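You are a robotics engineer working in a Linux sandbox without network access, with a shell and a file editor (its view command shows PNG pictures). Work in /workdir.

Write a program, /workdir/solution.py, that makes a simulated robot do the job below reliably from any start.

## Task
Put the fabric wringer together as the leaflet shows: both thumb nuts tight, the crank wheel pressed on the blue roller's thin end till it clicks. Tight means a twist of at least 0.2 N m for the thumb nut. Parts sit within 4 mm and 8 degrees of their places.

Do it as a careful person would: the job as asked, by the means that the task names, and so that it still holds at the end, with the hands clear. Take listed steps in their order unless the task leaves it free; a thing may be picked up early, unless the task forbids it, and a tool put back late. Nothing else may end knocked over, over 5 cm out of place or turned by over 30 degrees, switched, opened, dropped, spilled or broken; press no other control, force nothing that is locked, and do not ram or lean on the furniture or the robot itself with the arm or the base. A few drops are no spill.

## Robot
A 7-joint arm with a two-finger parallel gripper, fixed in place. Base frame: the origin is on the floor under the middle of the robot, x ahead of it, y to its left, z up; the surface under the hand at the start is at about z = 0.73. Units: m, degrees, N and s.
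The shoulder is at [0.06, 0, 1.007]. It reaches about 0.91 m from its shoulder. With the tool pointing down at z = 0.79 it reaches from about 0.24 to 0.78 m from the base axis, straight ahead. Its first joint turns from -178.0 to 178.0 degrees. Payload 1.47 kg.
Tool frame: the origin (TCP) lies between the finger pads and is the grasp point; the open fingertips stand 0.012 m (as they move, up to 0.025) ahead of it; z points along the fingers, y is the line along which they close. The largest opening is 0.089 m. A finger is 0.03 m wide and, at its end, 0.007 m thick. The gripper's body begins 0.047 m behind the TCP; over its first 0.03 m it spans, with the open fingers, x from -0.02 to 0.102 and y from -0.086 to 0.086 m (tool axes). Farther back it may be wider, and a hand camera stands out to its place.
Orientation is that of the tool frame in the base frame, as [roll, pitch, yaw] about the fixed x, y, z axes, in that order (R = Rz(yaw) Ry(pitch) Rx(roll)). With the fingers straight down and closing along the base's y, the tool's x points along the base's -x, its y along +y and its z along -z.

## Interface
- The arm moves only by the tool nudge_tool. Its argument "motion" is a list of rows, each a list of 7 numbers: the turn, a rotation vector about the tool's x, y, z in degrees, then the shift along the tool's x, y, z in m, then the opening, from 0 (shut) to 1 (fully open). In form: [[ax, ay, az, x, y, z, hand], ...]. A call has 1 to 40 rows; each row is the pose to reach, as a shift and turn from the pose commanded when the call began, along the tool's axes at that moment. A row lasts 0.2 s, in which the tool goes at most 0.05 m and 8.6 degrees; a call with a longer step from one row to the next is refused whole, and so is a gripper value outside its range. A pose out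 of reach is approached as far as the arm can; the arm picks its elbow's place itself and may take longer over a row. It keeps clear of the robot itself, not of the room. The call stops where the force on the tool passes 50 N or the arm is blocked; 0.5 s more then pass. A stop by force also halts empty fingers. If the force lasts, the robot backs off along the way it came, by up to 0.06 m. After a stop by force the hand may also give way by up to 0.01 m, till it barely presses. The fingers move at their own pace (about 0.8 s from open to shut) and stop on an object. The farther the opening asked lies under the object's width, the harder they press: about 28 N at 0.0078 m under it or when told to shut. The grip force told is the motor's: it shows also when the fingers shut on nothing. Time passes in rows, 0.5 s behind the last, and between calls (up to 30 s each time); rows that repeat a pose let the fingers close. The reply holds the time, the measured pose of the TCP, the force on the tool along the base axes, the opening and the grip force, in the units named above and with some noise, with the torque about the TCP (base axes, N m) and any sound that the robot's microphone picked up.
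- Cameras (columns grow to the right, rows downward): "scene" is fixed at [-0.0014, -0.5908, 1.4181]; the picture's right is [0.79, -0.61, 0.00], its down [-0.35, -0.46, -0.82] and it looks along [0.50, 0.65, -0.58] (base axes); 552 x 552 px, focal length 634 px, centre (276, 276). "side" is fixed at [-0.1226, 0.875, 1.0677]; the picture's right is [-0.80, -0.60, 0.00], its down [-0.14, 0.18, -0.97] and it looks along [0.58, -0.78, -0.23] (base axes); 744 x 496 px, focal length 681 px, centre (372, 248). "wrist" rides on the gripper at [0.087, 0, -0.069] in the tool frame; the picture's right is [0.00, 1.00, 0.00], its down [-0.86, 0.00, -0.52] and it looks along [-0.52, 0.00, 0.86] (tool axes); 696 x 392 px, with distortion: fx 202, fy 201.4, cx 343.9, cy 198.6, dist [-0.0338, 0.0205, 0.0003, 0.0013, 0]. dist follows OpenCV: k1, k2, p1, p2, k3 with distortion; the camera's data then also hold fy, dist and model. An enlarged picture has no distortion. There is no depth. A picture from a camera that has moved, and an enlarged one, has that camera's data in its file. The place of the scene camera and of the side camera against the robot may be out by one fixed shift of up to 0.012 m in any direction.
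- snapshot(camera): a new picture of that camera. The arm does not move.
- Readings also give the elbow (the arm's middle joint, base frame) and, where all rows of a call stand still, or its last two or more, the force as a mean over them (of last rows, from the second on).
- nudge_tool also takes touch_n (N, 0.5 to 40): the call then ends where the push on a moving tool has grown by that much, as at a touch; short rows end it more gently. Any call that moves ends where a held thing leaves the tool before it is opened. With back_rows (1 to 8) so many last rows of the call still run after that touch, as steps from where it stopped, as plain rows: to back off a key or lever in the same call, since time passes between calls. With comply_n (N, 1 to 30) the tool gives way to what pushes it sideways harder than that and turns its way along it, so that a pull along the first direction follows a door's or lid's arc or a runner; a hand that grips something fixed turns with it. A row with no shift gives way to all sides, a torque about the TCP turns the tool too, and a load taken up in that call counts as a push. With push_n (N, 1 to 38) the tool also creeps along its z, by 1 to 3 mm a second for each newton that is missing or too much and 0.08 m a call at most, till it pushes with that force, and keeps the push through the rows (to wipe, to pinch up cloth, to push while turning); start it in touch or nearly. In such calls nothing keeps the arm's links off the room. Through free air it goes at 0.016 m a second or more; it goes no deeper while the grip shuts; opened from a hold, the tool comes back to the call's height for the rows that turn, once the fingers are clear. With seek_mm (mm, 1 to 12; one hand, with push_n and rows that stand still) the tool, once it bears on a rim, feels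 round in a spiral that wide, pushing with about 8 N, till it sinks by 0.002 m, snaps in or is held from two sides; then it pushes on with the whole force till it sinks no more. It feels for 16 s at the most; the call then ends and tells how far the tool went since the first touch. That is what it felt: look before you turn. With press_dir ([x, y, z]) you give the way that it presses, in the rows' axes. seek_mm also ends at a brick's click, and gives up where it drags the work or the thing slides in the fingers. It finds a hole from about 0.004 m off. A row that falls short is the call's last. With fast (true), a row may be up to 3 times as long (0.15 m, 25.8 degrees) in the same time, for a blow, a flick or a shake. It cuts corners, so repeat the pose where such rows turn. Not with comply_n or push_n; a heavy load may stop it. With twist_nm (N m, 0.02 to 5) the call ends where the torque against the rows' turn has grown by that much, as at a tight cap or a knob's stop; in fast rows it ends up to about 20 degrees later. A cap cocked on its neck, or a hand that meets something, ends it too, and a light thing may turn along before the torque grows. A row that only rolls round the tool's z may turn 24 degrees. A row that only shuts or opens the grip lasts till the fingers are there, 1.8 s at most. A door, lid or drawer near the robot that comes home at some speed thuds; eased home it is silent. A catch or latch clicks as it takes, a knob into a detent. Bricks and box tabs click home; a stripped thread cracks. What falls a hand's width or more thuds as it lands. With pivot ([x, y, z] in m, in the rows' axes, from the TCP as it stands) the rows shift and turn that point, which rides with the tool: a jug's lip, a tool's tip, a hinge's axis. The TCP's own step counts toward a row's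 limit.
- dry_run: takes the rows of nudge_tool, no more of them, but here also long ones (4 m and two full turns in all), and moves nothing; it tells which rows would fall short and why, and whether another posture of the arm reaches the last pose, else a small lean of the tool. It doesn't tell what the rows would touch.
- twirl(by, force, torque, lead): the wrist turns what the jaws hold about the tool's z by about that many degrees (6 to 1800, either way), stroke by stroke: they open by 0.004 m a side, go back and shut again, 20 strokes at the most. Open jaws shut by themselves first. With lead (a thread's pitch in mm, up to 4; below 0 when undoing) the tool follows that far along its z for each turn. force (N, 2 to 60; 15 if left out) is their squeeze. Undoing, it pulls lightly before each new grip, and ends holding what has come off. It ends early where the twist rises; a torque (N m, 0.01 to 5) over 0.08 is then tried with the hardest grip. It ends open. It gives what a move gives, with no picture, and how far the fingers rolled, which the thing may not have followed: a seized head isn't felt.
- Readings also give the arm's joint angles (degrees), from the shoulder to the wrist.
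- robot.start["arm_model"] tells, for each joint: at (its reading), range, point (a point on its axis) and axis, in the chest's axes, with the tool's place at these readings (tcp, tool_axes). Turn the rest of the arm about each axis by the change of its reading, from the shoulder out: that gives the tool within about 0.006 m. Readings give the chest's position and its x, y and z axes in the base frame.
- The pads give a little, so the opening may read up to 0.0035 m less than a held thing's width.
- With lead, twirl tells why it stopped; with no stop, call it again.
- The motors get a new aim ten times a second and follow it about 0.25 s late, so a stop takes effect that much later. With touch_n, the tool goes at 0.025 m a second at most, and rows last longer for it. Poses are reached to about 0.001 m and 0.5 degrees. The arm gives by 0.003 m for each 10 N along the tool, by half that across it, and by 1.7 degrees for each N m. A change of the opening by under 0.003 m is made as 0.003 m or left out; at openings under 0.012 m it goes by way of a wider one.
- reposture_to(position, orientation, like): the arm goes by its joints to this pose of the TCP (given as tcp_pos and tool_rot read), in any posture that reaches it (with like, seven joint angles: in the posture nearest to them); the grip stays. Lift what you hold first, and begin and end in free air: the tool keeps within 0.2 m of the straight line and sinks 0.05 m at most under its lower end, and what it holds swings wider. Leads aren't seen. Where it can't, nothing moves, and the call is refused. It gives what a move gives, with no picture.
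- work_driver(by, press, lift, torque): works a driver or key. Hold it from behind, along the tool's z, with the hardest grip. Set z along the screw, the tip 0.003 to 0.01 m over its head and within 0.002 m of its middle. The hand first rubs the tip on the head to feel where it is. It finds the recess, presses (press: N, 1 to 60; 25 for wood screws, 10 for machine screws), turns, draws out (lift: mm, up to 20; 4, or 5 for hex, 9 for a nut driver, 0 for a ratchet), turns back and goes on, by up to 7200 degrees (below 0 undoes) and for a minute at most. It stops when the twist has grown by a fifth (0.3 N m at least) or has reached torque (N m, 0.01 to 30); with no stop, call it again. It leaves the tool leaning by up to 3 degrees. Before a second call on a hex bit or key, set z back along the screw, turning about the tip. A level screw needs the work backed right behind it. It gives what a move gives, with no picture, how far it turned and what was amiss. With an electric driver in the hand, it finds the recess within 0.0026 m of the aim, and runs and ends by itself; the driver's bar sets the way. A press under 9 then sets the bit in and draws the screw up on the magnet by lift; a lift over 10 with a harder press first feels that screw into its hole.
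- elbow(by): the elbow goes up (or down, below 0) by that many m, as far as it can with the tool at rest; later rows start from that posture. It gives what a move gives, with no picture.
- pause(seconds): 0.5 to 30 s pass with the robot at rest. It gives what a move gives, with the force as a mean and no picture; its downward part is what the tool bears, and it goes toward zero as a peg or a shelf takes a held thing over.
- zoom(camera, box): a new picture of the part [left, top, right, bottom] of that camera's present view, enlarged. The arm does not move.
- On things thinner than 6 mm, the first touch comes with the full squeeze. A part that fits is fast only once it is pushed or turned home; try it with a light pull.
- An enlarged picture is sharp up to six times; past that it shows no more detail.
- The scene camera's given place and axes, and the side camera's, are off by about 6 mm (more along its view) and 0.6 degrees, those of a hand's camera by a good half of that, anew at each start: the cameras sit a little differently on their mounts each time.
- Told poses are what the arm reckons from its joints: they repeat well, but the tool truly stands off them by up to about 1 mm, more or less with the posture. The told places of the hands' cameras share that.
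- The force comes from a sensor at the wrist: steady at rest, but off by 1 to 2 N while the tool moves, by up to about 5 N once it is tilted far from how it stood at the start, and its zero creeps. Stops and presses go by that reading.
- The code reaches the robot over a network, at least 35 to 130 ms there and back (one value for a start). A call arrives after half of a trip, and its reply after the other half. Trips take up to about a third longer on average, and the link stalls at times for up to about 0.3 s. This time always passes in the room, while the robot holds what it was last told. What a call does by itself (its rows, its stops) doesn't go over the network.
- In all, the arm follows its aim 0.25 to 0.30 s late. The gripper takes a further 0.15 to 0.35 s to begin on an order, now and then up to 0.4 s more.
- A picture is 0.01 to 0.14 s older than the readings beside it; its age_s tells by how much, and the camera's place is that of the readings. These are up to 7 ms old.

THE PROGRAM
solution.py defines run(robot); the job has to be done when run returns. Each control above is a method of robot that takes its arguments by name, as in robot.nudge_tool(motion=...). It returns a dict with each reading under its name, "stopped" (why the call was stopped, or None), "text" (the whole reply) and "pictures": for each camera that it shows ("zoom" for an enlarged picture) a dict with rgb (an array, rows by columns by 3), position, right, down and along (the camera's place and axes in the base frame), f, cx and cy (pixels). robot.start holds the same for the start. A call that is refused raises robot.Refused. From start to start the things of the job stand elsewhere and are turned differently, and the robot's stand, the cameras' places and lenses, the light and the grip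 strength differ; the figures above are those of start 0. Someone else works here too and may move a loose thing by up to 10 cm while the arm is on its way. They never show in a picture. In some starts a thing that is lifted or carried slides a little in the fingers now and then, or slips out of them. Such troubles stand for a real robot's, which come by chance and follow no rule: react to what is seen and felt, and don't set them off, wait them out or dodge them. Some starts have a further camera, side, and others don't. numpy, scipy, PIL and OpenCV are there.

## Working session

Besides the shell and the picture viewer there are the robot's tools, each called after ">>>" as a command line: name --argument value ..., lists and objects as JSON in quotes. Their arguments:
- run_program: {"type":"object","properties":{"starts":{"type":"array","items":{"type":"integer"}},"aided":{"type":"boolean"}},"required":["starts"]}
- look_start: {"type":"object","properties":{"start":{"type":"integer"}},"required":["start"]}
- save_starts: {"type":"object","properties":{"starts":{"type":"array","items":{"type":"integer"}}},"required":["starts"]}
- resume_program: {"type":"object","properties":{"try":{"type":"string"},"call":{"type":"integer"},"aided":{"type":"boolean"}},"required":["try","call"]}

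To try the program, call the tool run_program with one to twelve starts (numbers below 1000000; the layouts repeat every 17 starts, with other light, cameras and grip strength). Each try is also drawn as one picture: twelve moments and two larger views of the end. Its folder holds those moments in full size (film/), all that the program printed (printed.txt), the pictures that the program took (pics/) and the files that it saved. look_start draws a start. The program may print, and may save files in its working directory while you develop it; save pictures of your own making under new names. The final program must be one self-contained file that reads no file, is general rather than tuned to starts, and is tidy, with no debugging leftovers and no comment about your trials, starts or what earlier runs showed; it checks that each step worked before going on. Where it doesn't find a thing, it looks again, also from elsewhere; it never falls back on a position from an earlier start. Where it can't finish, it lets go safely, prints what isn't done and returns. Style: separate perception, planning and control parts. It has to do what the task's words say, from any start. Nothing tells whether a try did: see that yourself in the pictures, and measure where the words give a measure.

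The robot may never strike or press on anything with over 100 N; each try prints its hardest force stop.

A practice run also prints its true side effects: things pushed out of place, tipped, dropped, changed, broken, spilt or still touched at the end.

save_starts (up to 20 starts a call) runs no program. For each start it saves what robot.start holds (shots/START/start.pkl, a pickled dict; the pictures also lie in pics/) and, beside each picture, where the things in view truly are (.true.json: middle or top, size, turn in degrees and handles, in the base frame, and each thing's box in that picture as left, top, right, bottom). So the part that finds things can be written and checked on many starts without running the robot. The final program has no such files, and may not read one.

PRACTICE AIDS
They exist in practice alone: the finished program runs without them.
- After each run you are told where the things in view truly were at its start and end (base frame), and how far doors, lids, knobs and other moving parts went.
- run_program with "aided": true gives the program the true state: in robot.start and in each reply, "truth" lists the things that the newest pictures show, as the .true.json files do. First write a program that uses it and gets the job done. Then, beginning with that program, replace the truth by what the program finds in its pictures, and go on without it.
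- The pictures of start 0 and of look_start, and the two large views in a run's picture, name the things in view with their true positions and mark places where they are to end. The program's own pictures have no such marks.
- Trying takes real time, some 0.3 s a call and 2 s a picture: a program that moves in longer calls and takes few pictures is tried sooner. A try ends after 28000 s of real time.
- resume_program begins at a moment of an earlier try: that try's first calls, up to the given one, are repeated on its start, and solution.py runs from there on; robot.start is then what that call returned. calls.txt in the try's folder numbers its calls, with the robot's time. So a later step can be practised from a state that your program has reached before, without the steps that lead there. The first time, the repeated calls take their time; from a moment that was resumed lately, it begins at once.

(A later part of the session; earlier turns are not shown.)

```bash
cd /workdir && cat src/60_scout.py src/70_job.py
```

```text
# ======================================================================================
# The job
# ======================================================================================

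TABLE_HEIGHT = 0.73


class Scout:
    """Takes the hand camera to where things can be seen, and keeps the bench up to date."""

    def __init__(self, hand, camera):
        self.hand, self.arm, self.camera = hand, hand.arm, camera
        self.planner, self.bench = hand.planner, hand.planner.bench
        self.shoulder = self.planner.kinematics.shoulder
        self.doubted = []

    def look(self, points):
        return self.camera.look(self.arm.tool, points)

    def look_around(self, centre, radius):
        return self.look(centre + radius * np.array([X, Y, -X, -Y]) @ self.arm.tool[:3, :3].T)

    def on_bench(self, azimuth, radius):
        """The point of the mat's plane at that azimuth and distance from the shoulder."""
        return self.shoulder * (1, 1, 0) + radius * turn(Z, azimuth) @ X + self.bench.height * Z

    def stand(self, point, yaw, distance, aside=15, lean=0):
        tool = viewpoint(self.camera, point, yaw, distance, aside, lean)
        self.hand.travel(self.hand.free_pose(tool))

    def screens(self, without=None):
        """All that may hide a part from the hand camera."""
        return [*self.hand.bodies(), *self.bench.wringer(),
                *(item.body for item in self.bench.loose if item is not without)]

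    # The frame

    def frame_near(self, centre, span):
        """The frame's pose, if it shows around a point from where the hand stands."""
        centre = centre * (1, 1, 0) + self.bench.height * Z
        view = self.look_around(centre + 0.05 * Z, span / 2)
        found = find(view, [FRAME], centre, span + 0.1, self.hand.bodies())
        return found[0].pose if found else None

    def find_frame(self):
        """Looks over the table from high up till it has seen the frame."""
        first = heading(self.arm.tool[:3, 3] - self.shoulder)
        for azimuth in np.clip(first + np.array([0, 45, -45, 90, -90]), -130, 130):
            centre = self.on_bench(azimuth, 0.45)
            self.hand.swing(viewpoint(self.camera, centre, azimuth, 0.46, 20, 15))
            view = self.look_around(centre, 1.0)
            for spot in colour_spots(view, FRAME, view.colours["green"], centre, 1.4)[:2]:
                self.stand(spot, heading(spot - self.shoulder), 0.37, 20, 15)
                frame = self.frame_near(spot, 0.4)
                if frame is not None:
                    return frame
        raise Setback("the frame is nowhere to be seen")

    def calibrate(self, frame):
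        """Looks at the frame from three sides, to learn the camera's mount and the frame's pose."""
        across = heading(frame[:3, 1] * np.sign(frame[:3, 1] @ (frame[:3, 3] - self.shoulder)))
        looks = []
        for yaw in (across + 75, across, across - 75):
            self.stand(frame[:3, 3], yaw, 0.34, 12)
            view = self.look(Item(FRAME, frame).surroundings(0.02))
            looks.append((view, self.hand.body()))
        frame = self.camera.calibrate(looks, frame)
        if frame is None:
            raise Setback("the frame doesn't show as expected")
        self.bench.place_frame(frame, frame[2, 3])

    def touch_base(self):
        """Feels for the frame's base plate, which tells the height that the pictures leave open."""
        frame = self.bench.frame
        across = heading(frame[:3, 1] * np.sign(frame[:3, 1] @ (frame[:3, 3] - self.shoulder)))
        touch = pose(apply(frame, (BASE_PLATE[5] * MM + fingertip(0.02)) * Z), downward(across))
        self.arm.opening = 0.02
        self.hand.travel(shifted(touch, 0.18 * Z))
        self.hand.move(shifted(touch, 0.025 * Z))
        if not self.arm.feel(shifted(touch, -0.02 * Z), 3, 0.003):
            raise Setback("the frame isn't where it was seen")
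        error = self.arm.tool[2, 3] - touch[2, 3]
        self.hand.move(shifted(touch, 0.18 * Z))
        self.camera.lower(-error)
        self.bench.place_frame(frame, frame[2, 3] + error)

    def track_frame(self, view, added=()):
        """Measures the frame's pose anew.  Returns whether it is still about where it was.

        added: a (kind, seat) pair that is taken to be fitted too.
        """
        fitted, frame = [*self.bench.fitted, *added], self.bench.on_mat(self.bench.frame)
        screens = [*self.hand.bodies(), *((k.room, frame @ at) for k, at in fitted if k is not BAR)]
        seen = Item(CAPPED_FRAME if any(kind is BAR for kind, _ in fitted) else FRAME, frame)
        for reach in (4 * MM, 2 * MM):
            seen = refine(seen, [view], (4, 4, 1, 0, 0, 1.5), reach, [screens])
        if seen.merit > 0.5:
            self.bench.frame = seen.pose
        return seen.merit > 0.5

    def refind_frame(self):
        """Looks for a frame that has been moved, from one side after another."""
        centre = self.bench.frame[:3, 3]
        for yaw in heading(centre - self.shoulder) + np.array([0, 60, -60]):
            self.stand(centre, yaw, 0.38, 15, 10)
            frame = self.frame_near(centre, 0.5)
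            if frame is not None:
                self.bench.frame = frame
                if self.track_frame(self.look(Item(FRAME, frame).surroundings(0.01))):
                    return
        raise Setback("the frame is nowhere to be seen")

    # The loose parts

    def note(self, view, kinds, centre, span):
        """Adds the parts that a view shows to those that are known."""
        for group in ([k for k in kinds if k in LONG_KINDS], [k for k in kinds if k is WHEEL],
                      [k for k in kinds if k in SMALL_KINDS and k is not WHEEL]):
            known = [*self.hand.bodies(), *self.bench.wringer(),
                     *(i.body for i in self.bench.loose
                       if i.merit > 0.55 and i.kind.solid.radius > 0.035 and i.kind not in group)]
            found = find(view, group, centre, span, known) if group else []
            for item in found:
                if any(item.kind is d.kind and item.clashes(d) for d in self.doubted):
                    item.merit = min(item.merit, 0.41)
            self.bench.take_in(found)

    def survey(self, kinds, least=0, first=None):
        """Looks down from one station after another till enough parts of these kinds are known."""
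        frame, outward = self.bench.frame[:3, 3], self.bench.outward
        stations = [frame + out * outward + aside * np.cross(Z, outward) for out, aside in SURVEY]
        for count, centre in enumerate(stations if first is None else [first, *stations]):
            if count >= least and not any(self.bench.lacks(kind) for kind in kinds):
                return
            yaw = heading(outward + unit((centre - self.shoulder) * (1, 1, 0)) / 2)
            self.stand(centre, yaw, 0.42, 15, 15)
            self.note(self.look_around(centre, 0.22), kinds, centre, 0.8)

    def confirm(self, item):
        """Measures a loose part from close by; forgets it if it isn't there."""
        kind, centre = item.kind, self.bench.on_mat(pose(item.middle))[:3, 3]
        view, screens = self.look(item.surroundings(0.025)), self.screens(item)
        kinds = [k for k in SMALL_KINDS if k.colour == kind.colour] if kind in SMALL_KINDS else [kind]
        found = find(view, kinds, centre, 2 * kind.solid.radius + 0.06, screens, [item])
        found = [i for i in found if np.linalg.norm(i.middle - item.middle) < 0.03 and i.merit > 0.5]
        if not found or found[0].kind is not kind:
            self.bench.loose.remove(item)
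            self.doubted.append(item)
            self.bench.take_in(found[:1])
            raise Setback("it isn't where it was seen")
        seen = found[0]
        if kind in SMALL_KINDS:
            seen = polished(seen, view, screens)
        seen = settled(seen, view, self.bench.height, screens)
        item.pose, item.merit = seen.nearest_likeness(item.pose), max(seen.merit, 0.9)
        for other in self.bench.loose:
            if other is not item and view.shows(view.project(other.surroundings(0))).all():
                again = refine(other, [view], (2, 2, 0.5, 0, 0, 4), 3 * MM, [self.screens(other)])
                if again.merit > 0.6 and again.share > 0.7:
                    other.pose = again.pose

    def vantages(self, item):
        """Tool poses from which much of a part in or by the wringer shows, the best first."""
        cloud, here, options = self.hand.cloud(), heading(self.arm.tool[:3, 0]), []
        middle = self.bench.frame[:3, 3] * (1, 1, 0) + item.middle * Z
        for turned, inward in itertools.product((0, 90, -90, 180), (0, 0.7)):
            point = item.middle + inward * (middle - item.middle)
            tool = self.planner.cleared(viewpoint(self.camera, point, here + turned, 0.22), cloud)
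            share = Sighting.of(self.camera.at(tool), *item.body, screens=self.bench.wringer()).share
            options.append((abs(turned) / 300 - 2 * share, tool))
        costs = self.planner.efforts([o[1] for o in options], 0.02) / 4 + [o[0] for o in options]
        return [options[i][1] for i in np.argsort(costs) if np.isfinite(costs[i])]

    def sight_fitted(self, step):
        """Whether the part of a step shows in its seat, and if not, where near it, if at all."""
        kind, seat, doubtful = step.kind, step.seats[0], []
        for tool in self.vantages(Item(kind, self.bench.frame @ seat))[:3]:
            self.hand.travel(tool)
            view = self.look(Item(kind, self.bench.frame @ seat).surroundings(0.04))
            if not (self.track_frame(view, [(kind, seat)]) or self.track_frame(view)):
                continue
            frame, screens = self.bench.frame, [*self.hand.bodies(), *self.bench.wringer()]
            seated = recognise(Item(kind, frame @ seat), view, screens, step.play)
            amiss = max((recognise(Item(kind, frame @ at), view, screens, (2, 2, 1.5, 3, 3, 3))
                         for at in step.mishaps()), key=lambda item: item.merit)
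            lead = seated.merit + 0.12 - amiss.merit
            if seated.merit > 0.6 and lead > 0:
                return True, None
            doubtful.append((lead, seated.merit, amiss))
        if sum(d[0] for d in doubtful) > 0 and max(d[1] for d in doubtful) > 0.45:
            return True, None
        return False, max((d[2] for d in doubtful if d[2].merit > 0.55), key=lambda i: i.merit,
                          default=None)


SURVEY = [(-0.06, -0.27), (-0.08, 0), (-0.06, 0.27), (0.05, 0.15), (0.05, -0.15), (-0.22, -0.15),
          (-0.22, 0.15), (-0.05, 0.5), (-0.05, -0.5)]


class Assembly:
    """Fits the parts one by one, checks each, and tries again after a setback."""

    TRIES = 8
    OFFSETS = np.array([(0, 0), (0, 0), (0, 1), (0, -1), (1, 0), (-1, 0)]) * 2 * MM
    ASIDE = 0.085  # the top bar hides the frame from the hand camera unless it is held this far off
    THREAD, PITCH_MM, TIGHT = 6 * MM, 1.0, 0.35

    def __init__(self, robot):
        self.arm = Arm(robot)
        self.bench = Bench(TABLE_HEIGHT)
        camera = HandCamera(robot, self.arm.tool)
        self.planner = Planner(Kinematics(robot.start), self.bench, camera.told[:3, 3])
        self.hand = Hand(self.arm, self.planner)
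        self.scout = Scout(self.hand, camera)
        self.plan, self.origin, self.aims = None, None, []

    def persist(self, name, action):
        """Does a thing, anew after each setback, till it works or has failed too often."""
        for attempt in range(1, self.TRIES + 1):
            try:
                return action(attempt)
            except Setback as setback:
                print(f"{name}: {setback}")
                self.planner.spurned += self.aims
                self.aims = []
                self.recover()
        raise Setback(f"{name}: given up")

    def recover(self):
        """Gets the hand clear, and takes note if it has lost its part."""
        if self.hand.load and self.arm.width < self.hand.load.kind.across / 2:
            self.hand.load = None
        self.hand.rise()

    def get_ready(self, _):
        self.scout.calibrate(self.scout.find_frame())
        self.scout.touch_base()
        self.scout.survey(LONG_KINDS + SMALL_KINDS, least=3)
        self.bench.note_layout()

    # Taking and setting down

    def approach(self, item, plan):
        """Hovers over a part and looks.  Returns whether the plan still suits what it sees."""
        self.arm.opening = plan.opening
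        outlook = self.hand.free_pose(hovering(plan.pick))
        if item.kind in SMALL_KINDS and self.planner.hidden(item, outlook):
            outlook = [*self.scout.vantages(item), outlook][0]
        self.hand.travel(outlook)
        before = item.pose
        self.scout.confirm(item)
        distance, angle = gap_between(before, item.pose)
        plan.pick = item.pose @ inverse(before) @ plan.pick
        return distance < 8 * MM and angle < 7 and self.planner.suits(item, plan)

    def take(self, item, planning):
        """Picks a part up as a planning function says.  Returns whether there was a way."""
        for _ in range(4):
            plan = planning(item)
            if plan is None:
                return False
            self.aims = [plan.pick]
            if self.approach(item, plan):
                self.plan, self.origin = plan, plan.pick @ inverse(plan.grip.pose)
                self.hand.grip(item, plan)
                self.measure_load(lifted=False)
                self.hand.move(shifted(self.arm.aim, 0.02 * Z), stride=0.007)
                return True
        raise Setback("the part doesn't keep still")

    def measure_load(self, points=(), lifted=True):
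        """Measures the part in the fingers in a picture, which also shows the points."""
        load, tool = self.hand.load, self.arm.tool
        view = self.scout.look([*apply(tool, load.surroundings(0.012)), *points])
        screens = [self.hand.body(), *self.bench.wringer()]
        self.hand.load = measure_load(view, load, tool, screens, lifted)
        return view

    def set_down(self, goal):
        """Puts the part that is in the fingers down at a pose on the mat."""
        self.hand.travel(self.hand.free_pose(shifted(goal @ inverse(self.hand.load.pose), 0.04 * Z)))
        self.measure_load()
        load = self.hand.load
        tool = goal @ inverse(load.pose)
        self.hand.move(shifted(tool, self.arm.aim[2, 3] * Z - tool[2, 3] * Z), shifted(tool, 0.012 * Z))
        self.arm.feel(shifted(tool, -3 * MM * Z), 3, 0.002)
        self.bench.loose.append(Item(load.kind, goal))
        self.hand.let_go()

    def fetch(self, step):
        """Gets a part for the step into the fingers, held so that it can go into its place."""
        kind = step.kind
        for _ in range(5):
            if not any(item.kind is kind for item in self.bench.loose):
                self.scout.survey([kind], first=self.bench.on_mat(self.arm.tool)[:3, 3])
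            items = [item for item in self.bench.loose if item.kind is kind]
            if not items:
                raise Setback("it is nowhere to be seen")
            plans = {item: self.planner.plan_fitting(item, step) for item in items}
            item = min(items, key=lambda i: plans[i].cost - i.merit if plans[i] else np.inf)
            if self.take(item, lambda i: self.planner.plan_fitting(i, step)):
                return
            if kind in LONG_KINDS or not self.take(item, self.planner.plan_shifting):
                raise Setback("the hand can't get at it")
            self.set_down(self.plan.goal)
        raise Setback("it doesn't come to lie so that it can be fitted")

    # Fitting

    def tool_at(self, step, seat, rise):
        """The tool pose that holds the part that far out from its seat."""
        return self.bench.frame @ shifted(seat, rise * step.way) @ inverse(self.hand.load.pose)

    def rise_of(self, step, seat):
        """How far out from its seat the part in the fingers is."""
        where = inverse(self.bench.frame) @ self.arm.tool @ self.hand.load.pose
        return (where[:3, 3] - seat[:3, 3]) @ step.way

    def sight(self, step, seat):
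        """Measures the frame and the part in the fingers in one picture."""
        view = self.measure_load(Item(step.kind, self.bench.frame @ seat).surroundings(0.05))
        if not self.scout.track_frame(view):
            self.scout.refind_frame()
            raise Setback("the frame has been moved")

    def aim_at(self, step, seat):
        """From over the frame: brings the part to just before its entry, with a look or two."""
        load, frame = self.hand.load, self.bench.frame
        start = max(step.entry, self.plan.drop) + 0.012
        near = self.tool_at(step, seat, start)
        lowest = apply(near @ load.pose, load.kind.skin)[:, 2].min()
        lookout = shifted(near, max(0, frame[2, 3] + FRAME.solid.bounds[1, 2] + 0.015 - lowest) * Z)
        if step.kind is BAR:
            lookout = shifted(lookout, -self.ASIDE * frame[:3, 1] * np.sign(frame[:3, 1] @ frame[:3, 3]))
        self.hand.travel(self.hand.free_pose(lookout))
        self.sight(step, seat)
        near = self.tool_at(step, seat, start)
        over = pose(near[:3, 3] * (1, 1, 0) + self.arm.aim[:3, 3] * Z, self.arm.aim[:3, :3])
        self.hand.move(over, near, stride=0.02)
        if step.kind is BAR:
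            self.measure_load()
        else:
            self.sight(step, seat)

    def line_up(self, step):
        """Chooses the way into its place for the part in the fingers, and aims.  Returns the seat."""
        plan, goals = self.plan, [self.bench.frame @ seat for seat in step.seats]
        _, goal, drop = self.planner.best_put(None, plan.grip, goals, step.drops)
        if goal is None:
            raise Setback("the hand can't get it to its place")
        plan.goal, plan.drop, self.aims = goal, drop, [shifted(goal @ plan.grip.pose, drop * Z)]
        seat = inverse(self.bench.frame) @ goal
        self.aim_at(step, seat)
        return seat

    def lower(self, step, seat, rise):
        """Goes straight on till the part is that far out from its seat, or meets something."""
        way = self.bench.frame[:3, :3] @ step.way
        target = shifted(self.arm.aim, (rise - self.rise_of(step, seat)) * way)
        self.arm.feel(target, 4, 0.003)

    def ease_in(self, step, seat, rise):
        """Lowers the part to a height, and lets the edges guide it.  Returns whether it got there."""
        self.lower(step, seat, rise - 2 * MM)
        for newtons in (6, 9, 12):
            if self.rise_of(step, seat) > rise:
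                self.arm.push(self.bench.frame[:3, :3] @ -step.way, newtons)
        return self.rise_of(step, seat) < rise

    def enter(self, step, seat, stop):
        """Gets the part past its entry and lowers it to a height over its seat."""
        across = np.cross(step.way, Y), Y
        for number, offset in enumerate(self.OFFSETS):
            aimed, start = shifted(seat, offset @ across), max(step.entry, stop) + 4 * MM
            if number:
                self.aim_at(step, seat)
            self.hand.move(self.tool_at(step, aimed, start), stride=0.005)
            stages = sorted({max(step.entry - 8 * MM, stop + 2 * MM), stop + 2 * MM}, reverse=True)
            if all(self.ease_in(step, seat, rise) for rise in stages):
                return
            self.hand.move(shifted(self.arm.aim, (start - self.rise_of(step, seat)) * Z), stride=0.005)
        raise Setback("it doesn't go into its place")

    def tighten(self, seat):
        """Turns the nut that sits on its stud down till it is tight."""
        self.hand.load = None
        self.arm.set_opening(NUT.across + 8 * MM)
        grip = pose(apply(self.bench.frame @ seat, self.THREAD * Z), turn(Z, heading(self.arm.aim[:3, 0])))
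        self.hand.move(grip @ pose(self.plan.grip.pose[:3, 3], downward(0)))
        start = self.arm.tool[2, 3]
        for _ in range(5):
            if self.arm.twirl(1080, self.PITCH_MM, self.TIGHT):
                if start - self.arm.tool[2, 3] < self.THREAD / 2:
                    raise Setback("it binds before it is down")
                return
        raise Setback("it doesn't come tight")

    def press_on(self, step, seat):
        """Pushes the wheel onto the roller's thin end till it clicks."""
        self.arm.sounds.clear()
        for offset in self.OFFSETS:
            aimed = shifted(seat, offset @ (Z, Y))
            self.hand.move(self.tool_at(step, aimed, step.entry + 5 * MM), stride=0.005)
            self.arm.feel(self.tool_at(step, aimed, step.entry - 8 * MM), 4, 0.002)
            if self.rise_of(step, seat) > step.entry - 6.5 * MM and not self.arm.sounds:
                continue
            for newtons in (4, 6, 6, 6, 6):
                if not any("snap" in sound for sound in self.arm.sounds):
                    self.arm.feel(self.tool_at(step, aimed, -6 * MM), newtons, 0.002)
            self.hand.move(self.tool_at(step, aimed, 0), stride=0.002)
            if any("snap" in sound for sound in self.arm.sounds):
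                return
        raise Setback("it doesn't click")

    def check(self, step):
        """Looks whether the part sits in its place; if it lies near it, it counts as loose."""
        seated, stray = self.scout.sight_fitted(step)
        if stray:
            self.bench.loose.append(stray)
        if not seated:
            raise Setback("it doesn't sit right" if stray else "it isn't in its place")
        self.bench.fitted.append((step.kind, step.seats[0]))

    def fit(self, step, attempt):
        if self.hand.load and attempt % 3 == 0:
            self.set_down(self.origin)
        if not self.hand.load:
            self.fetch(step)
        seat = self.line_up(step)
        if step.kind is WHEEL:
            self.press_on(step, seat)
        elif step.kind is NUT:
            self.enter(step, seat, self.THREAD)
            self.tighten(seat)
        else:
            self.enter(step, seat, self.plan.drop)
        self.hand.let_go()
        self.check(step)

    def withdraw(self):
        """Sets down what is still in the fingers and takes the hand away."""
        if self.hand.load:
            self.set_down(self.origin)
        self.hand.rise()
        self.hand.travel(self.hand.aloft(self.arm.aim))


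def run(robot):
    assembly = Assembly(robot)
    try:
        assembly.persist("frame", assembly.get_ready)
        while len(assembly.bench.fitted) < len(LEAFLET):
            step = LEAFLET[len(assembly.bench.fitted)]
            assembly.persist(step.kind.name, functools.partial(assembly.fit, step))
        print("The wringer is assembled.")
    except Setback:
        missing = LEAFLET[len(assembly.bench.fitted):]
        print("Not fitted:", ", ".join(step.kind.name for step in missing))
    try:
        assembly.withdraw()
    except Setback as setback:
        print(f"Withdrawing: {setback}")
```

```bash
cd /workdir && ls runs && cat dev/ctx.sh dev/ed.py dev/p1.py dev/rv.py && grep -n "STEP crank" -A60 runs/024_start0/log.txt | cut -c1-200
```

```text
002_start0
003_start0
004_start0
005_start0
006_start0
007_start0
008_start0
009_start0
010_start0
011_start0
012_start14
012_start7
013_start0
013_start1
013_start2
013_start3
013_start4
013_start5
013_start6
013_start8
014_start10
014_start11
014_start12
014_start13
014_start15
014_start16
014_start9
015_start5
016_start0
017_start0
018_start0
019_start0
020_start0
021_start0
022_start0
022_start15
023_start0
023_start15
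023_start5
023_start9
024_start0
025_start0
# usage: ctx.sh run pattern before after
grep -m${5:-1} -B${3:-8} -A${4:-4} "$2" /workdir/runs/$1/log.txt | cut -c1-170
import glob
def sub(prefix,old,new,count=1):
    f=glob.glob(f'/workdir/src/{prefix}*')[0]; s=open(f).read()
    assert s.count(old)>=1,(f,old[:70]); assert count==0 or s.count(old)==count,(f,'count',s.count(old),old[:70])
    open(f,'w').write(s.replace(old,new))
def redo(prefix,start,end,new):
    """replace from the line starting with start up to (not including) end"""
    f=glob.glob(f'/workdir/src/{prefix}*')[0]; s=open(f).read()
    assert s.count(start)==1,(f,s.count(start),start); i=s.index(start); j=len(s) if end is None else s.index(end,i+1)
    open(f,'w').write(s[:i]+new+s[j:])
exec(open('/workdir/dev/lib.py').read())
PP=pickle.load(open('/workdir/dev/poses.pkl','rb')); Ms=pickle.load(open('/workdir/dev/mounts.pkl','rb'))
def tilt(T): return angle_between(T[:3,2],-Z)
def world(s):
    J=load(s); st=pickle.load(open(f'/workdir/shots/{s}/start.pkl','rb')); B=Bench(.739); B.place_frame(truepose(J['truth'][0]),.739); M=np.array(J['M'])
    for t in J['truth'][1:]:
        k=KIND[t['name']]; p=truepose(t)
        if k.patch is None and t['tilt']:
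            R=M[:3,:3]@turn(Y,-t['tilt']); p=pose(np.array(t['centre'])-R@k.solid.middle,R); p[2,3]+=0.73-apply(p,k.skin)[:,2].min()
        B.loose.append(Item(k,p))
    B.note_layout(); return B,Planner(Kinematics(st),B,np.array([.087,0,-.069]))
if __name__=='__main__':
  for s in map(int,sys.argv[1:]):
    B,P=world(s); out=[]; t0=time.time()
    for step in LEAFLET:
        k=step.kind; txt=k.name.split()[-1][:3]
        items=[i for i in B.loose if i.kind is k]
        for rnd in range(4):
            plans=[(P.plan_fitting(i,step),i) for i in items]; good=[p for p in plans if p[0]]
            if good: break
            i=items[0]; sp=P.plan_shifting(i) if k.patch is None else None
            if not sp: break
            txt+=f'<shift {sp.cost:.1f} t{tilt(sp.pick):.0f}>{tilt(sp.goal@sp.grip.pose):.0f}>'; i.pose=sp.goal
        if not good: out.append(txt+' NONE'); B.loose.remove(items[0]); B.fitted.append((k,step.seats[0])); continue
        p,i=min(good,key=lambda p:p[0].cost); a,b=tilt(p.pick),tilt(p.goal@p.grip.pose)
        out.append(f'{txt}{p.cost:.1f}'+(f'(t{a:.0f}>{b:.0f})' if a+b>1 else '')+(f'd{p.drop*1e3:.0f}' if k in(ROD,) or(k is BLOCK and p.drop) else '')+('n' if p.opening-p.grip.width<.01 else ''))
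        B.loose.remove(i); B.fitted.append((k,step.seats[0]))
    print(s,f'{time.time()-t0:.0f}s',*out,flush=True)
exec(open('/workdir/dev/lib.py').read())
NAMED={k.name:k for k in [FRAME]+LONG_KINDS+SMALL_KINDS}
class Run:
    def __init__(s,name):
        s.d=glob.glob(f'/workdir/runs/{name}*')[0]; s.V=pickle.load(open(s.d+'/views.pkl','rb')); s.files=sorted(glob.glob(s.d+'/pics/*_zoom.png'),key=lambda f:int(f.split('/')[-1].split("_")[0]))[-len(s.V):]
    def view(s,i):
        z=s.V[i]; return View({**z['pic'],'rgb':cv2.imread(s.files[i])[:,:,::-1].copy()},z['mount'],z['balance'])
    def hand(s,i): return hand_solid(round(s.V[i]['width'],4)),s.V[i]['tool']
    def fitted(s,i): return [(NAMED[n].room,s.V[i]['frame']@p) for n,p in s.V[i]['fitted']]
    def load(s,i): z=s.V[i]['load']; return z and Item(NAMED[z[0]],z[1])
def crop(im,v,P,half,size=348):
    c=v.project(P); h=half*v.scale(P); k=size/(2*h)
    return cv2.warpAffine(im,np.array([[k,0,size/2-k*(c[0]-.5)],[0,k,size/2-k*(c[1]-.5)]]),(size,size),flags=cv2.INTER_CUBIC),lambda p:(p-c)*k+size/2
def closeup(v,P,half,sightings,size=348,gain=1.6):
    im,f=crop(np.clip(v.rgb[:,:,::-1]*float(gain),0,255).astype(np.uint8),v,P,half,size)
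    for s,col in zip(sightings,[(255,0,255),(0,255,255),(255,255,0)]):
        for p in f(s.trace()[1]): cv2.circle(im,(int(p[0]),int(p[1])),1,col,-1)
    return im
94:539 1174s STEP crank wheel 1
95-542 1181s   find wheel84
96-542 1181s  confirm crank wheel pic27 [-1.7  0.  -0.8][ 0.9  0.7 -0. ] up 1.0 z 0.0 true[ 0.8  0.4 13. ] tilt0
97-542 1181s  pick crank wheel cost 0.7 tilt 45 52 drop 0 open 72 [  2.  14. -12. 127.   2.  84.  -1.]
98-544 1184s   feel False from [-0.1 -0.  -0.2] at [ 142.8 -197.3   31.8] off [ 0.3 -0.4 -0.1] F [-0.2 -0.1  0. ] T [ 1. -2. -2.] w 0.0713
99-546 1186s   load pic28 0.77 [-0.7  0.1 -0. ][ 0.1  0.  -0.6] true[ 0.3 -0.9  0.1] tilt0
100-550 1194s   load pic29 0.88 [ 1.2  0.2 -2.5][ 0.  -2.4  0. ] true[-1.2 -0.3  2.9] tilt90
101-550 1194s   frame pic29 0.59 [1.1 0.3 0.1][ 0.   0.  -0.2]
102-552 1197s   load pic30 0.89 [-0.7  0.   0.5][-0.   2.1  0. ] true[-0.  -0.7  1.8] tilt92
103-552 1197s   frame pic30 0.86 [ 0.5  0.6 -0.7][ 0.   0.  -0.2]
104-554 1200s   feel True from [ 0.3 -0.  -0.3] at [168.4   1.7  56.4] off [ 8.4 -0.8 -0.8] F [ 0.1  0.2 -0.1] T [-1.  2.  3.] w 0.0556
105-556 1203s   feel True from [-0.2 -0.3 -0.1] at [166.7   2.6  57.3] off [6.7 0.2 0.1] F [ 0.5 -0.3  0.5] T [ 6.  1. -2.] w 0.0556
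106-558 1206s   feel True from [ 0.3 -0.7 -0.4] at [167.9   4.4  56.5] off [ 7.9 -0.1 -0.7] F [ 0.4 -0.4  0. ] T [-1.  3.  4.] w 0.0556
107-560 1210s   feel True from [ 0.4 -0.7 -0.2] at [167.7   0.1  56.9] off [ 7.7 -0.4 -0.3] F [-0.1 -0.5  0.5] T [ 0. -2. -1.] w 0.0556
108-562 1213s   feel False from [-0.4 -0.5 -0.5] at [159.9   1.9  58.5] off [-0.1 -0.5 -0.7] F [ 0.4 -0.3 -0.7] T [-2. -2. -3.] w 0.0556
109-563 1215s   ! nudge_tool stopped in row 8: the force on the tool changed by as much as was asked; the commanded pose now lies on the row's line, as far along as the tool got heard: snap
110-563 1215s   feel True from [-0.1 -0.5 -0.7] at [150.1   1.6  58.2] off [ 5.1 -0.8 -1. ] F [-0.2 -0.5 -0.1] T [ 7. -1. 16.] w 0.0556
111-569 1225s   frame pic31 0.8 [-1.4 -0.9 -0.2][0.  0.  0.4]
112-569 1225s  fitted crank wheel True None pic31:0.74/0.53 true[ -2.  -12.1   0.5] tilt90
```

```bash
cd /workdir && grep -n "seek" dev/t*.py | cut -c1-260; grep -h "seek\|felt\|spiral" runs/0*/printed.txt | cut -c1-260 | head -20; sed -n 1,93p runs/024_start0/log.txt | cut -c1-170 | sed -n 18,62p
```

```text
dev/t3.py:15:    r=x.go(hold=2,push_n=8,seek_mm=3); x.truth(x.zoom('side',fp(105,17.5,160),0.03,'nut'),['nut'])
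dev/t4.py:49:    x.go(hold=2,push_n=10,seek_mm=3,press_dir=d); x.pause()
dev/t5.py:21:    x.go(hold=2,push_n=10,seek_mm=3,press_dir=d); x.pause()
seek 0 1.5 [-1.2, 0.5, 160.1] -> [-0.3, 0.3, 112.5] [-0.5 -0.3  0.3] F [0.3, -0.1, 0.4] T [0.18, -0.07, -0.02]  9.2
seek 2.5 -3 [3.0, -2.6, 160.6] -> [-0.2, 0.8, 112.6] [0.4 0.1 0.3] F [-0.1, -0.1, 1.1] T [0.08, -0.06, 0.0]  12.0
433 650s  confirm thumb nut pic5 [0.2 0.1 0.5][-0.4  0.1  0. ] up 1.0 z 0.0 true[ 0.4 -0.2 -0.3] tilt0
433 650s  pick thumb nut cost 0.3 tilt 0 0 drop 0 open 44 [ -9. -15. -24. 154.  -9.  41.   5.]
435 654s   feel False from [0.6 0.4 1. ] at [ 274.3 -156.    28.7] off [ 0.5 -0.2  0.9] F [0.  0.2 0.1] T [-3. -1. -1.] w 0.0444
437 656s   load pic6 0.94 [ 0.5  0.2 -0.1][ 0.1 -0.1 -0. ] true[ 0.5 -0.1 -0.7] tilt0
441 661s   load pic7 0.91 [-0.1  0.2  0. ][-0. -0.  0.] true[ 0.6 -0.1 -0.9] tilt0
441 661s   frame pic7 0.83 [0.3 0.3 0.1][0. 0. 0.]
443 663s   load pic8 0.77 [-0.1  0.3  0. ][0. 0. 0.] true[ 1.  -0.7 -0.3] tilt0
443 663s   frame pic8 0.82 [-0.1 -0.2 -0.1][ 0.  0. -0.]
445 666s   feel True from [-0.7  0.9 -0.7] at [104.   18.8 187.8] off [-0.3  1.1  6.9] F [-0.4  0.   0.9] T [0. 1. 0.] w 0.026
446 668s   push 6 at [104.   19.2 187.8] F [-0.3  0.1  3.9] T [-1.  1. -1.] turn [0.  0.1 0. ] w 0.026
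447 669s   push 9 at [104.   19.2 187.8] F [-0.7  0.   4. ] T [1. 2. 0.] turn [0. 0. 0.] w 0.026
448 670s   push 12 at [104.   19.3 187.8] F [-0.3 -0.6  2.6] T [-5.  3.  0.] turn [-0.1 -0.2 -0.1] w 0.026
448 670s   ease False 8.0 [-0.2  1.7 13.6]
452 673s   load pic9 0.84 [-0.2 -0.2  0. ][-0. -0.  0.] true[ 0.9 -1.  -0.7] tilt1
452 673s   frame pic9 0.79 [-0.1 -0.1  0.2][0.  0.  0.1]
454 674s   load pic10 0.84 [ 0.2 -0.   0. ][ 0. -0. -0.] true[ 1.  -0.5 -0.6] tilt1
454 674s   frame pic10 0.79 [ 0.2  0.3 -0.3][ 0.  0. -0.]
456 677s   feel False from [-0.1 -1.1 -1.1] at [104.3  16.9 180.8] off [-0.2 -0.4 -0.5] F [-0.2  0.   0.1] T [ 2. -3.  0.] w 0.026
456 677s   ease True 8.0 [-0.2 -1.   6.6]
459 745s   twirl False [104.2  16.9 175.8] : 1050.0 strokes: 7
460 807s   twirl False [104.2  17.4 172.6] : 900.0 strokes: 6
461 842s   ! twirl the twist at the wrist rose to the torque asked for
461 842s   twirl True [104.5  17.  171.6] : 222.0 strokes: 4 stopped: th
466 847s   frame pic11 0.76 [-0.6 -0.4 -0.3][0. 0. 0.]
466 847s  fitted thumb nut True None pic11:0.93/0.90 true[-0.2  0.   0. ] tilt0
466 847s STEP thumb nut 1
469 856s   find nut96
469 856s  confirm thumb nut pic12 [0.3 0.9 0.1][-1.   0.2 -0. ] up 1.0 z 0.0 true[-0.1 -0.3 -0.3] tilt0
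469 856s  pick thumb nut cost 1.1 tilt 0 0 drop 0 open 44 [-18. -11.  14. 152.   6.  39. 131.]
471 859s   feel False from [-0.3 -0.1  0. ] at [120.4 -89.5  27.9] off [-0.4 -0.  -0.2] F [0.  0.1 0.1] T [-3.  1.  0.] w 0.0448
473 861s   load pic13 0.99 [-0.5 -0.1 -0. ][ 0.  0. -0.] true[ 0.8 -0.6 -0.7] tilt0
478 871s   load pic14 0.92 [0.  0.5 0. ][-0. -0. -0.] true[ 0.7 -0.7 -0. ] tilt0
478 871s   frame pic14 0.77 [ 0.8 -0.8 -0.8][0.  0.  0.1]
480 872s   load pic15 0.94 [-0.1  0.2 -0. ][-0. -0.  0.] true[ 1.  -0.6 -0.6] tilt0
480 872s   frame pic15 0.8 [0.1 0.  0.6][ 0.  0. -0.]
482 876s   feel True from [0.1 0.2 0.5] at [-105.4  -17.5  180. ] off [ 0.3 -0.   0.7] F [ 0.  -0.1 -0.9] T [5. 0. 1.] w 0.0272
482 876s   ease True 8.0 [0.2 0.  6.2]
485 942s   twirl False [-105.9  -16.8  177.7] : 1050.0 strokes: 7
486 1005s   twirl False [-106.5  -16.5  173.9] : 900.0 strokes: 6
487 1040s   ! twirl the twist at the wrist rose to the torque asked for
487 1040s   twirl True [-106.3  -16.2  172.5] : 247.0 strokes: 4 stopped: th
492 1045s   frame pic16 0.71 [-0.9  0.7  0.5][ 0.   0.  -0.3]
492 1045s  fitted thumb nut True None pic16:0.86/0.82 true[-0.8 -0.1 -0.2] tilt0
492 1045s STEP guide rod 1
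495 1080s   find rod75
```

```bash
cd /workdir && grep -l "snap" runs/*/printed.txt; for f in $(grep -l "snap" runs/*/printed.txt | head -2); do echo $f; grep -B9 -A3 -m1 "snap" $f | cut -c1-220; done; tail -5 runs/024_start0/printed.txt | cut -c1-300; ls runs/024_start0
```

```text
runs/011_start0/printed.txt
runs/011_start0/printed.txt
go [143.8, -197.6, 231.8] F [-0.1, 0.3, -1.5] T [0.01, 0.09, 0.01] w 0.0556 28   # 7
pause [143.9, -197.4, 232.2] F [-0.2, 0.2, -1.0] T [0.0, 0.02, -0.02] w 0.0556 28   # 8
plan [[ -34.   13.    3.  110.   37.   85. -134.]] [0.66634137]
rep [196.9, 0.3, 206.9] F [-0.1, 0.1, -1.2] T [0.05, 0.0, -0.01] w 0.0556 28   # 9
go [182.0, 0.5, 59.8] F [0.4, -0.2, -0.6] T [0.02, 0.04, 0.03] w 0.0556 28   # 10
pause [181.7, 0.5, 59.3] F [0.0, 0.2, -1.0] T [0.04, 0.02, -0.01] w 0.0556 28   # 11
   TRUE wringer frame [0.499, 0.102, 0.819] -90.0 0 [0.739, 0.899]
   TRUE blue drive roller [0.499, 0.092, 0.791] 180.0 90 [0.77, 0.811]
   TRUE crank wheel [0.499, -0.076, 0.792] 0.0 90 [0.753, 0.831]
go [152.0, 0.2, 58.2] F [0.0, 1.9, -3.3] T [0.03, 0.01, -0.08] w 0.0556 28 row 12: TOUCH heard: snap # 14
pause [152.9, 0.3, 58.5] F [-0.1, 2.1, -3.7] T [0.04, 0.01, -0.02] w 0.0556 28   # 15
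   TRUE wringer frame [0.499, 0.102, 0.819] -90.0 0 [0.739, 0.899]
   TRUE blue drive roller [0.499, 0.093, 0.791] 180.0 90 [0.77, 0.812]
The wringer is assembled.
real 1173 cpu 87
calls.txt
film
film.png
log.txt
pics
printed.txt
solution.py
states.pkl
views.pkl
```

```bash
cd /workdir && cat dev/t8.py | tail -22 | cut -c1-200; tail -22 runs/011_start0/printed.txt | cut -c1-170
```

```text
F=pose([0.4985,0.102,0.739],turn(Z,-90))
def fp(a,b,c): return apply(F,np.array([a,b,c])*MM)
def job(x):
    x.quiet=99
    x.go(fp(0,-80,260),down(0),w=0.0)
    for name,a,b,z,w in (('mat',0,-85,0,0),('mat',0,-85,0,.02),('mat',0,-100,0,.036),('plate',0,0,14,0),('plate',0,0,14,.02),('post',105,-22,134,0),('stud',105,17.5,160,0),('post',-105,22,134,0),('mat
        x.go([*x.aim[:2,3],0.739+0.21],w=w); x.go(fp(a,b,210)); x.go(fp(a,b,z+35),hold=1)
        for k in range(2):
            x.go(fp(a,b,z+15),touch_n=3,step=0.003,tag='go'); 
            print(name,w,x.w,'tip z',round((x.tool[2,3]-0.739-tip(x.w))*1e3,2),x.F.round(1)); x.go(fp(a,b,z+33),hold=1)
    x.by([0,0,0.2])
   TRUE blue drive roller [0.497, 0.097, 0.794] -178.0 90 [0.774, 0.815]
   TRUE crank wheel [0.495, -0.043, 0.795] -1.0 90 [0.756, 0.834]
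go [147.8, -3.5, 63.6] F [-1.3, -16.8, -3.1] T [-0.17, 0.0, 0.21] w 0.0556 28   # 22
   TRUE wringer frame [0.497, 0.103, 0.819] -91.0 0 [0.739, 0.899]
   TRUE blue drive roller [0.497, 0.098, 0.795] -178.0 90 [0.774, 0.816]
   TRUE crank wheel [0.496, -0.042, 0.796] -1.0 90 [0.757, 0.835]
go [147.4, -3.3, 63.5] F [-1.5, -20.7, -3.9] T [-0.17, -0.01, 0.22] w 0.0556 28   # 24
   TRUE wringer frame [0.497, 0.103, 0.819] -91.0 0 [0.739, 0.899]
   TRUE blue drive roller [0.497, 0.098, 0.795] -179.0 90 [0.775, 0.816]
   TRUE crank wheel [0.496, -0.042, 0.796] -1.0 90 [0.757, 0.835]
go [137.8, -3.0, 63.4] F [-1.2, -21.1, -4.0] T [-0.15, -0.01, -0.06] w 0.0556 28   # 26
   TRUE wringer frame [0.497, 0.112, 0.819] -91.0 0 [0.739, 0.899]
   TRUE blue drive roller [0.498, 0.107, 0.795] -179.0 90 [0.775, 0.816]
   TRUE crank wheel [0.496, -0.032, 0.796] -1.0 90 [0.757, 0.835]
grip [137.9, -3.1, 62.8] F [-0.2, -0.2, -1.2] T [0.04, 0.0, -0.01] w 0.07 0   # 28
go [166.5, -4.6, 103.3] F [-0.7, -0.1, -0.6] T [0.05, -0.06, -0.09] w 0.07 0   # 29
   TRUE wringer frame [0.497, 0.112, 0.819] -91.0 0 [0.739, 0.899]
   TRUE blue drive roller [0.497, 0.107, 0.793] 170.0 91 [0.77, 0.815]
   TRUE guide rod [0.451, 0.113, 0.809] -1.0 90 [0.797, 0.821]
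   TRUE guide rod [0.543, 0.111, 0.809] 179.0 90 [0.799, 0.819]
   TRUE crank wheel [0.496, -0.032, 0.79] 1.0 91 [0.751, 0.83]
..........................................................................................................................................................................
```

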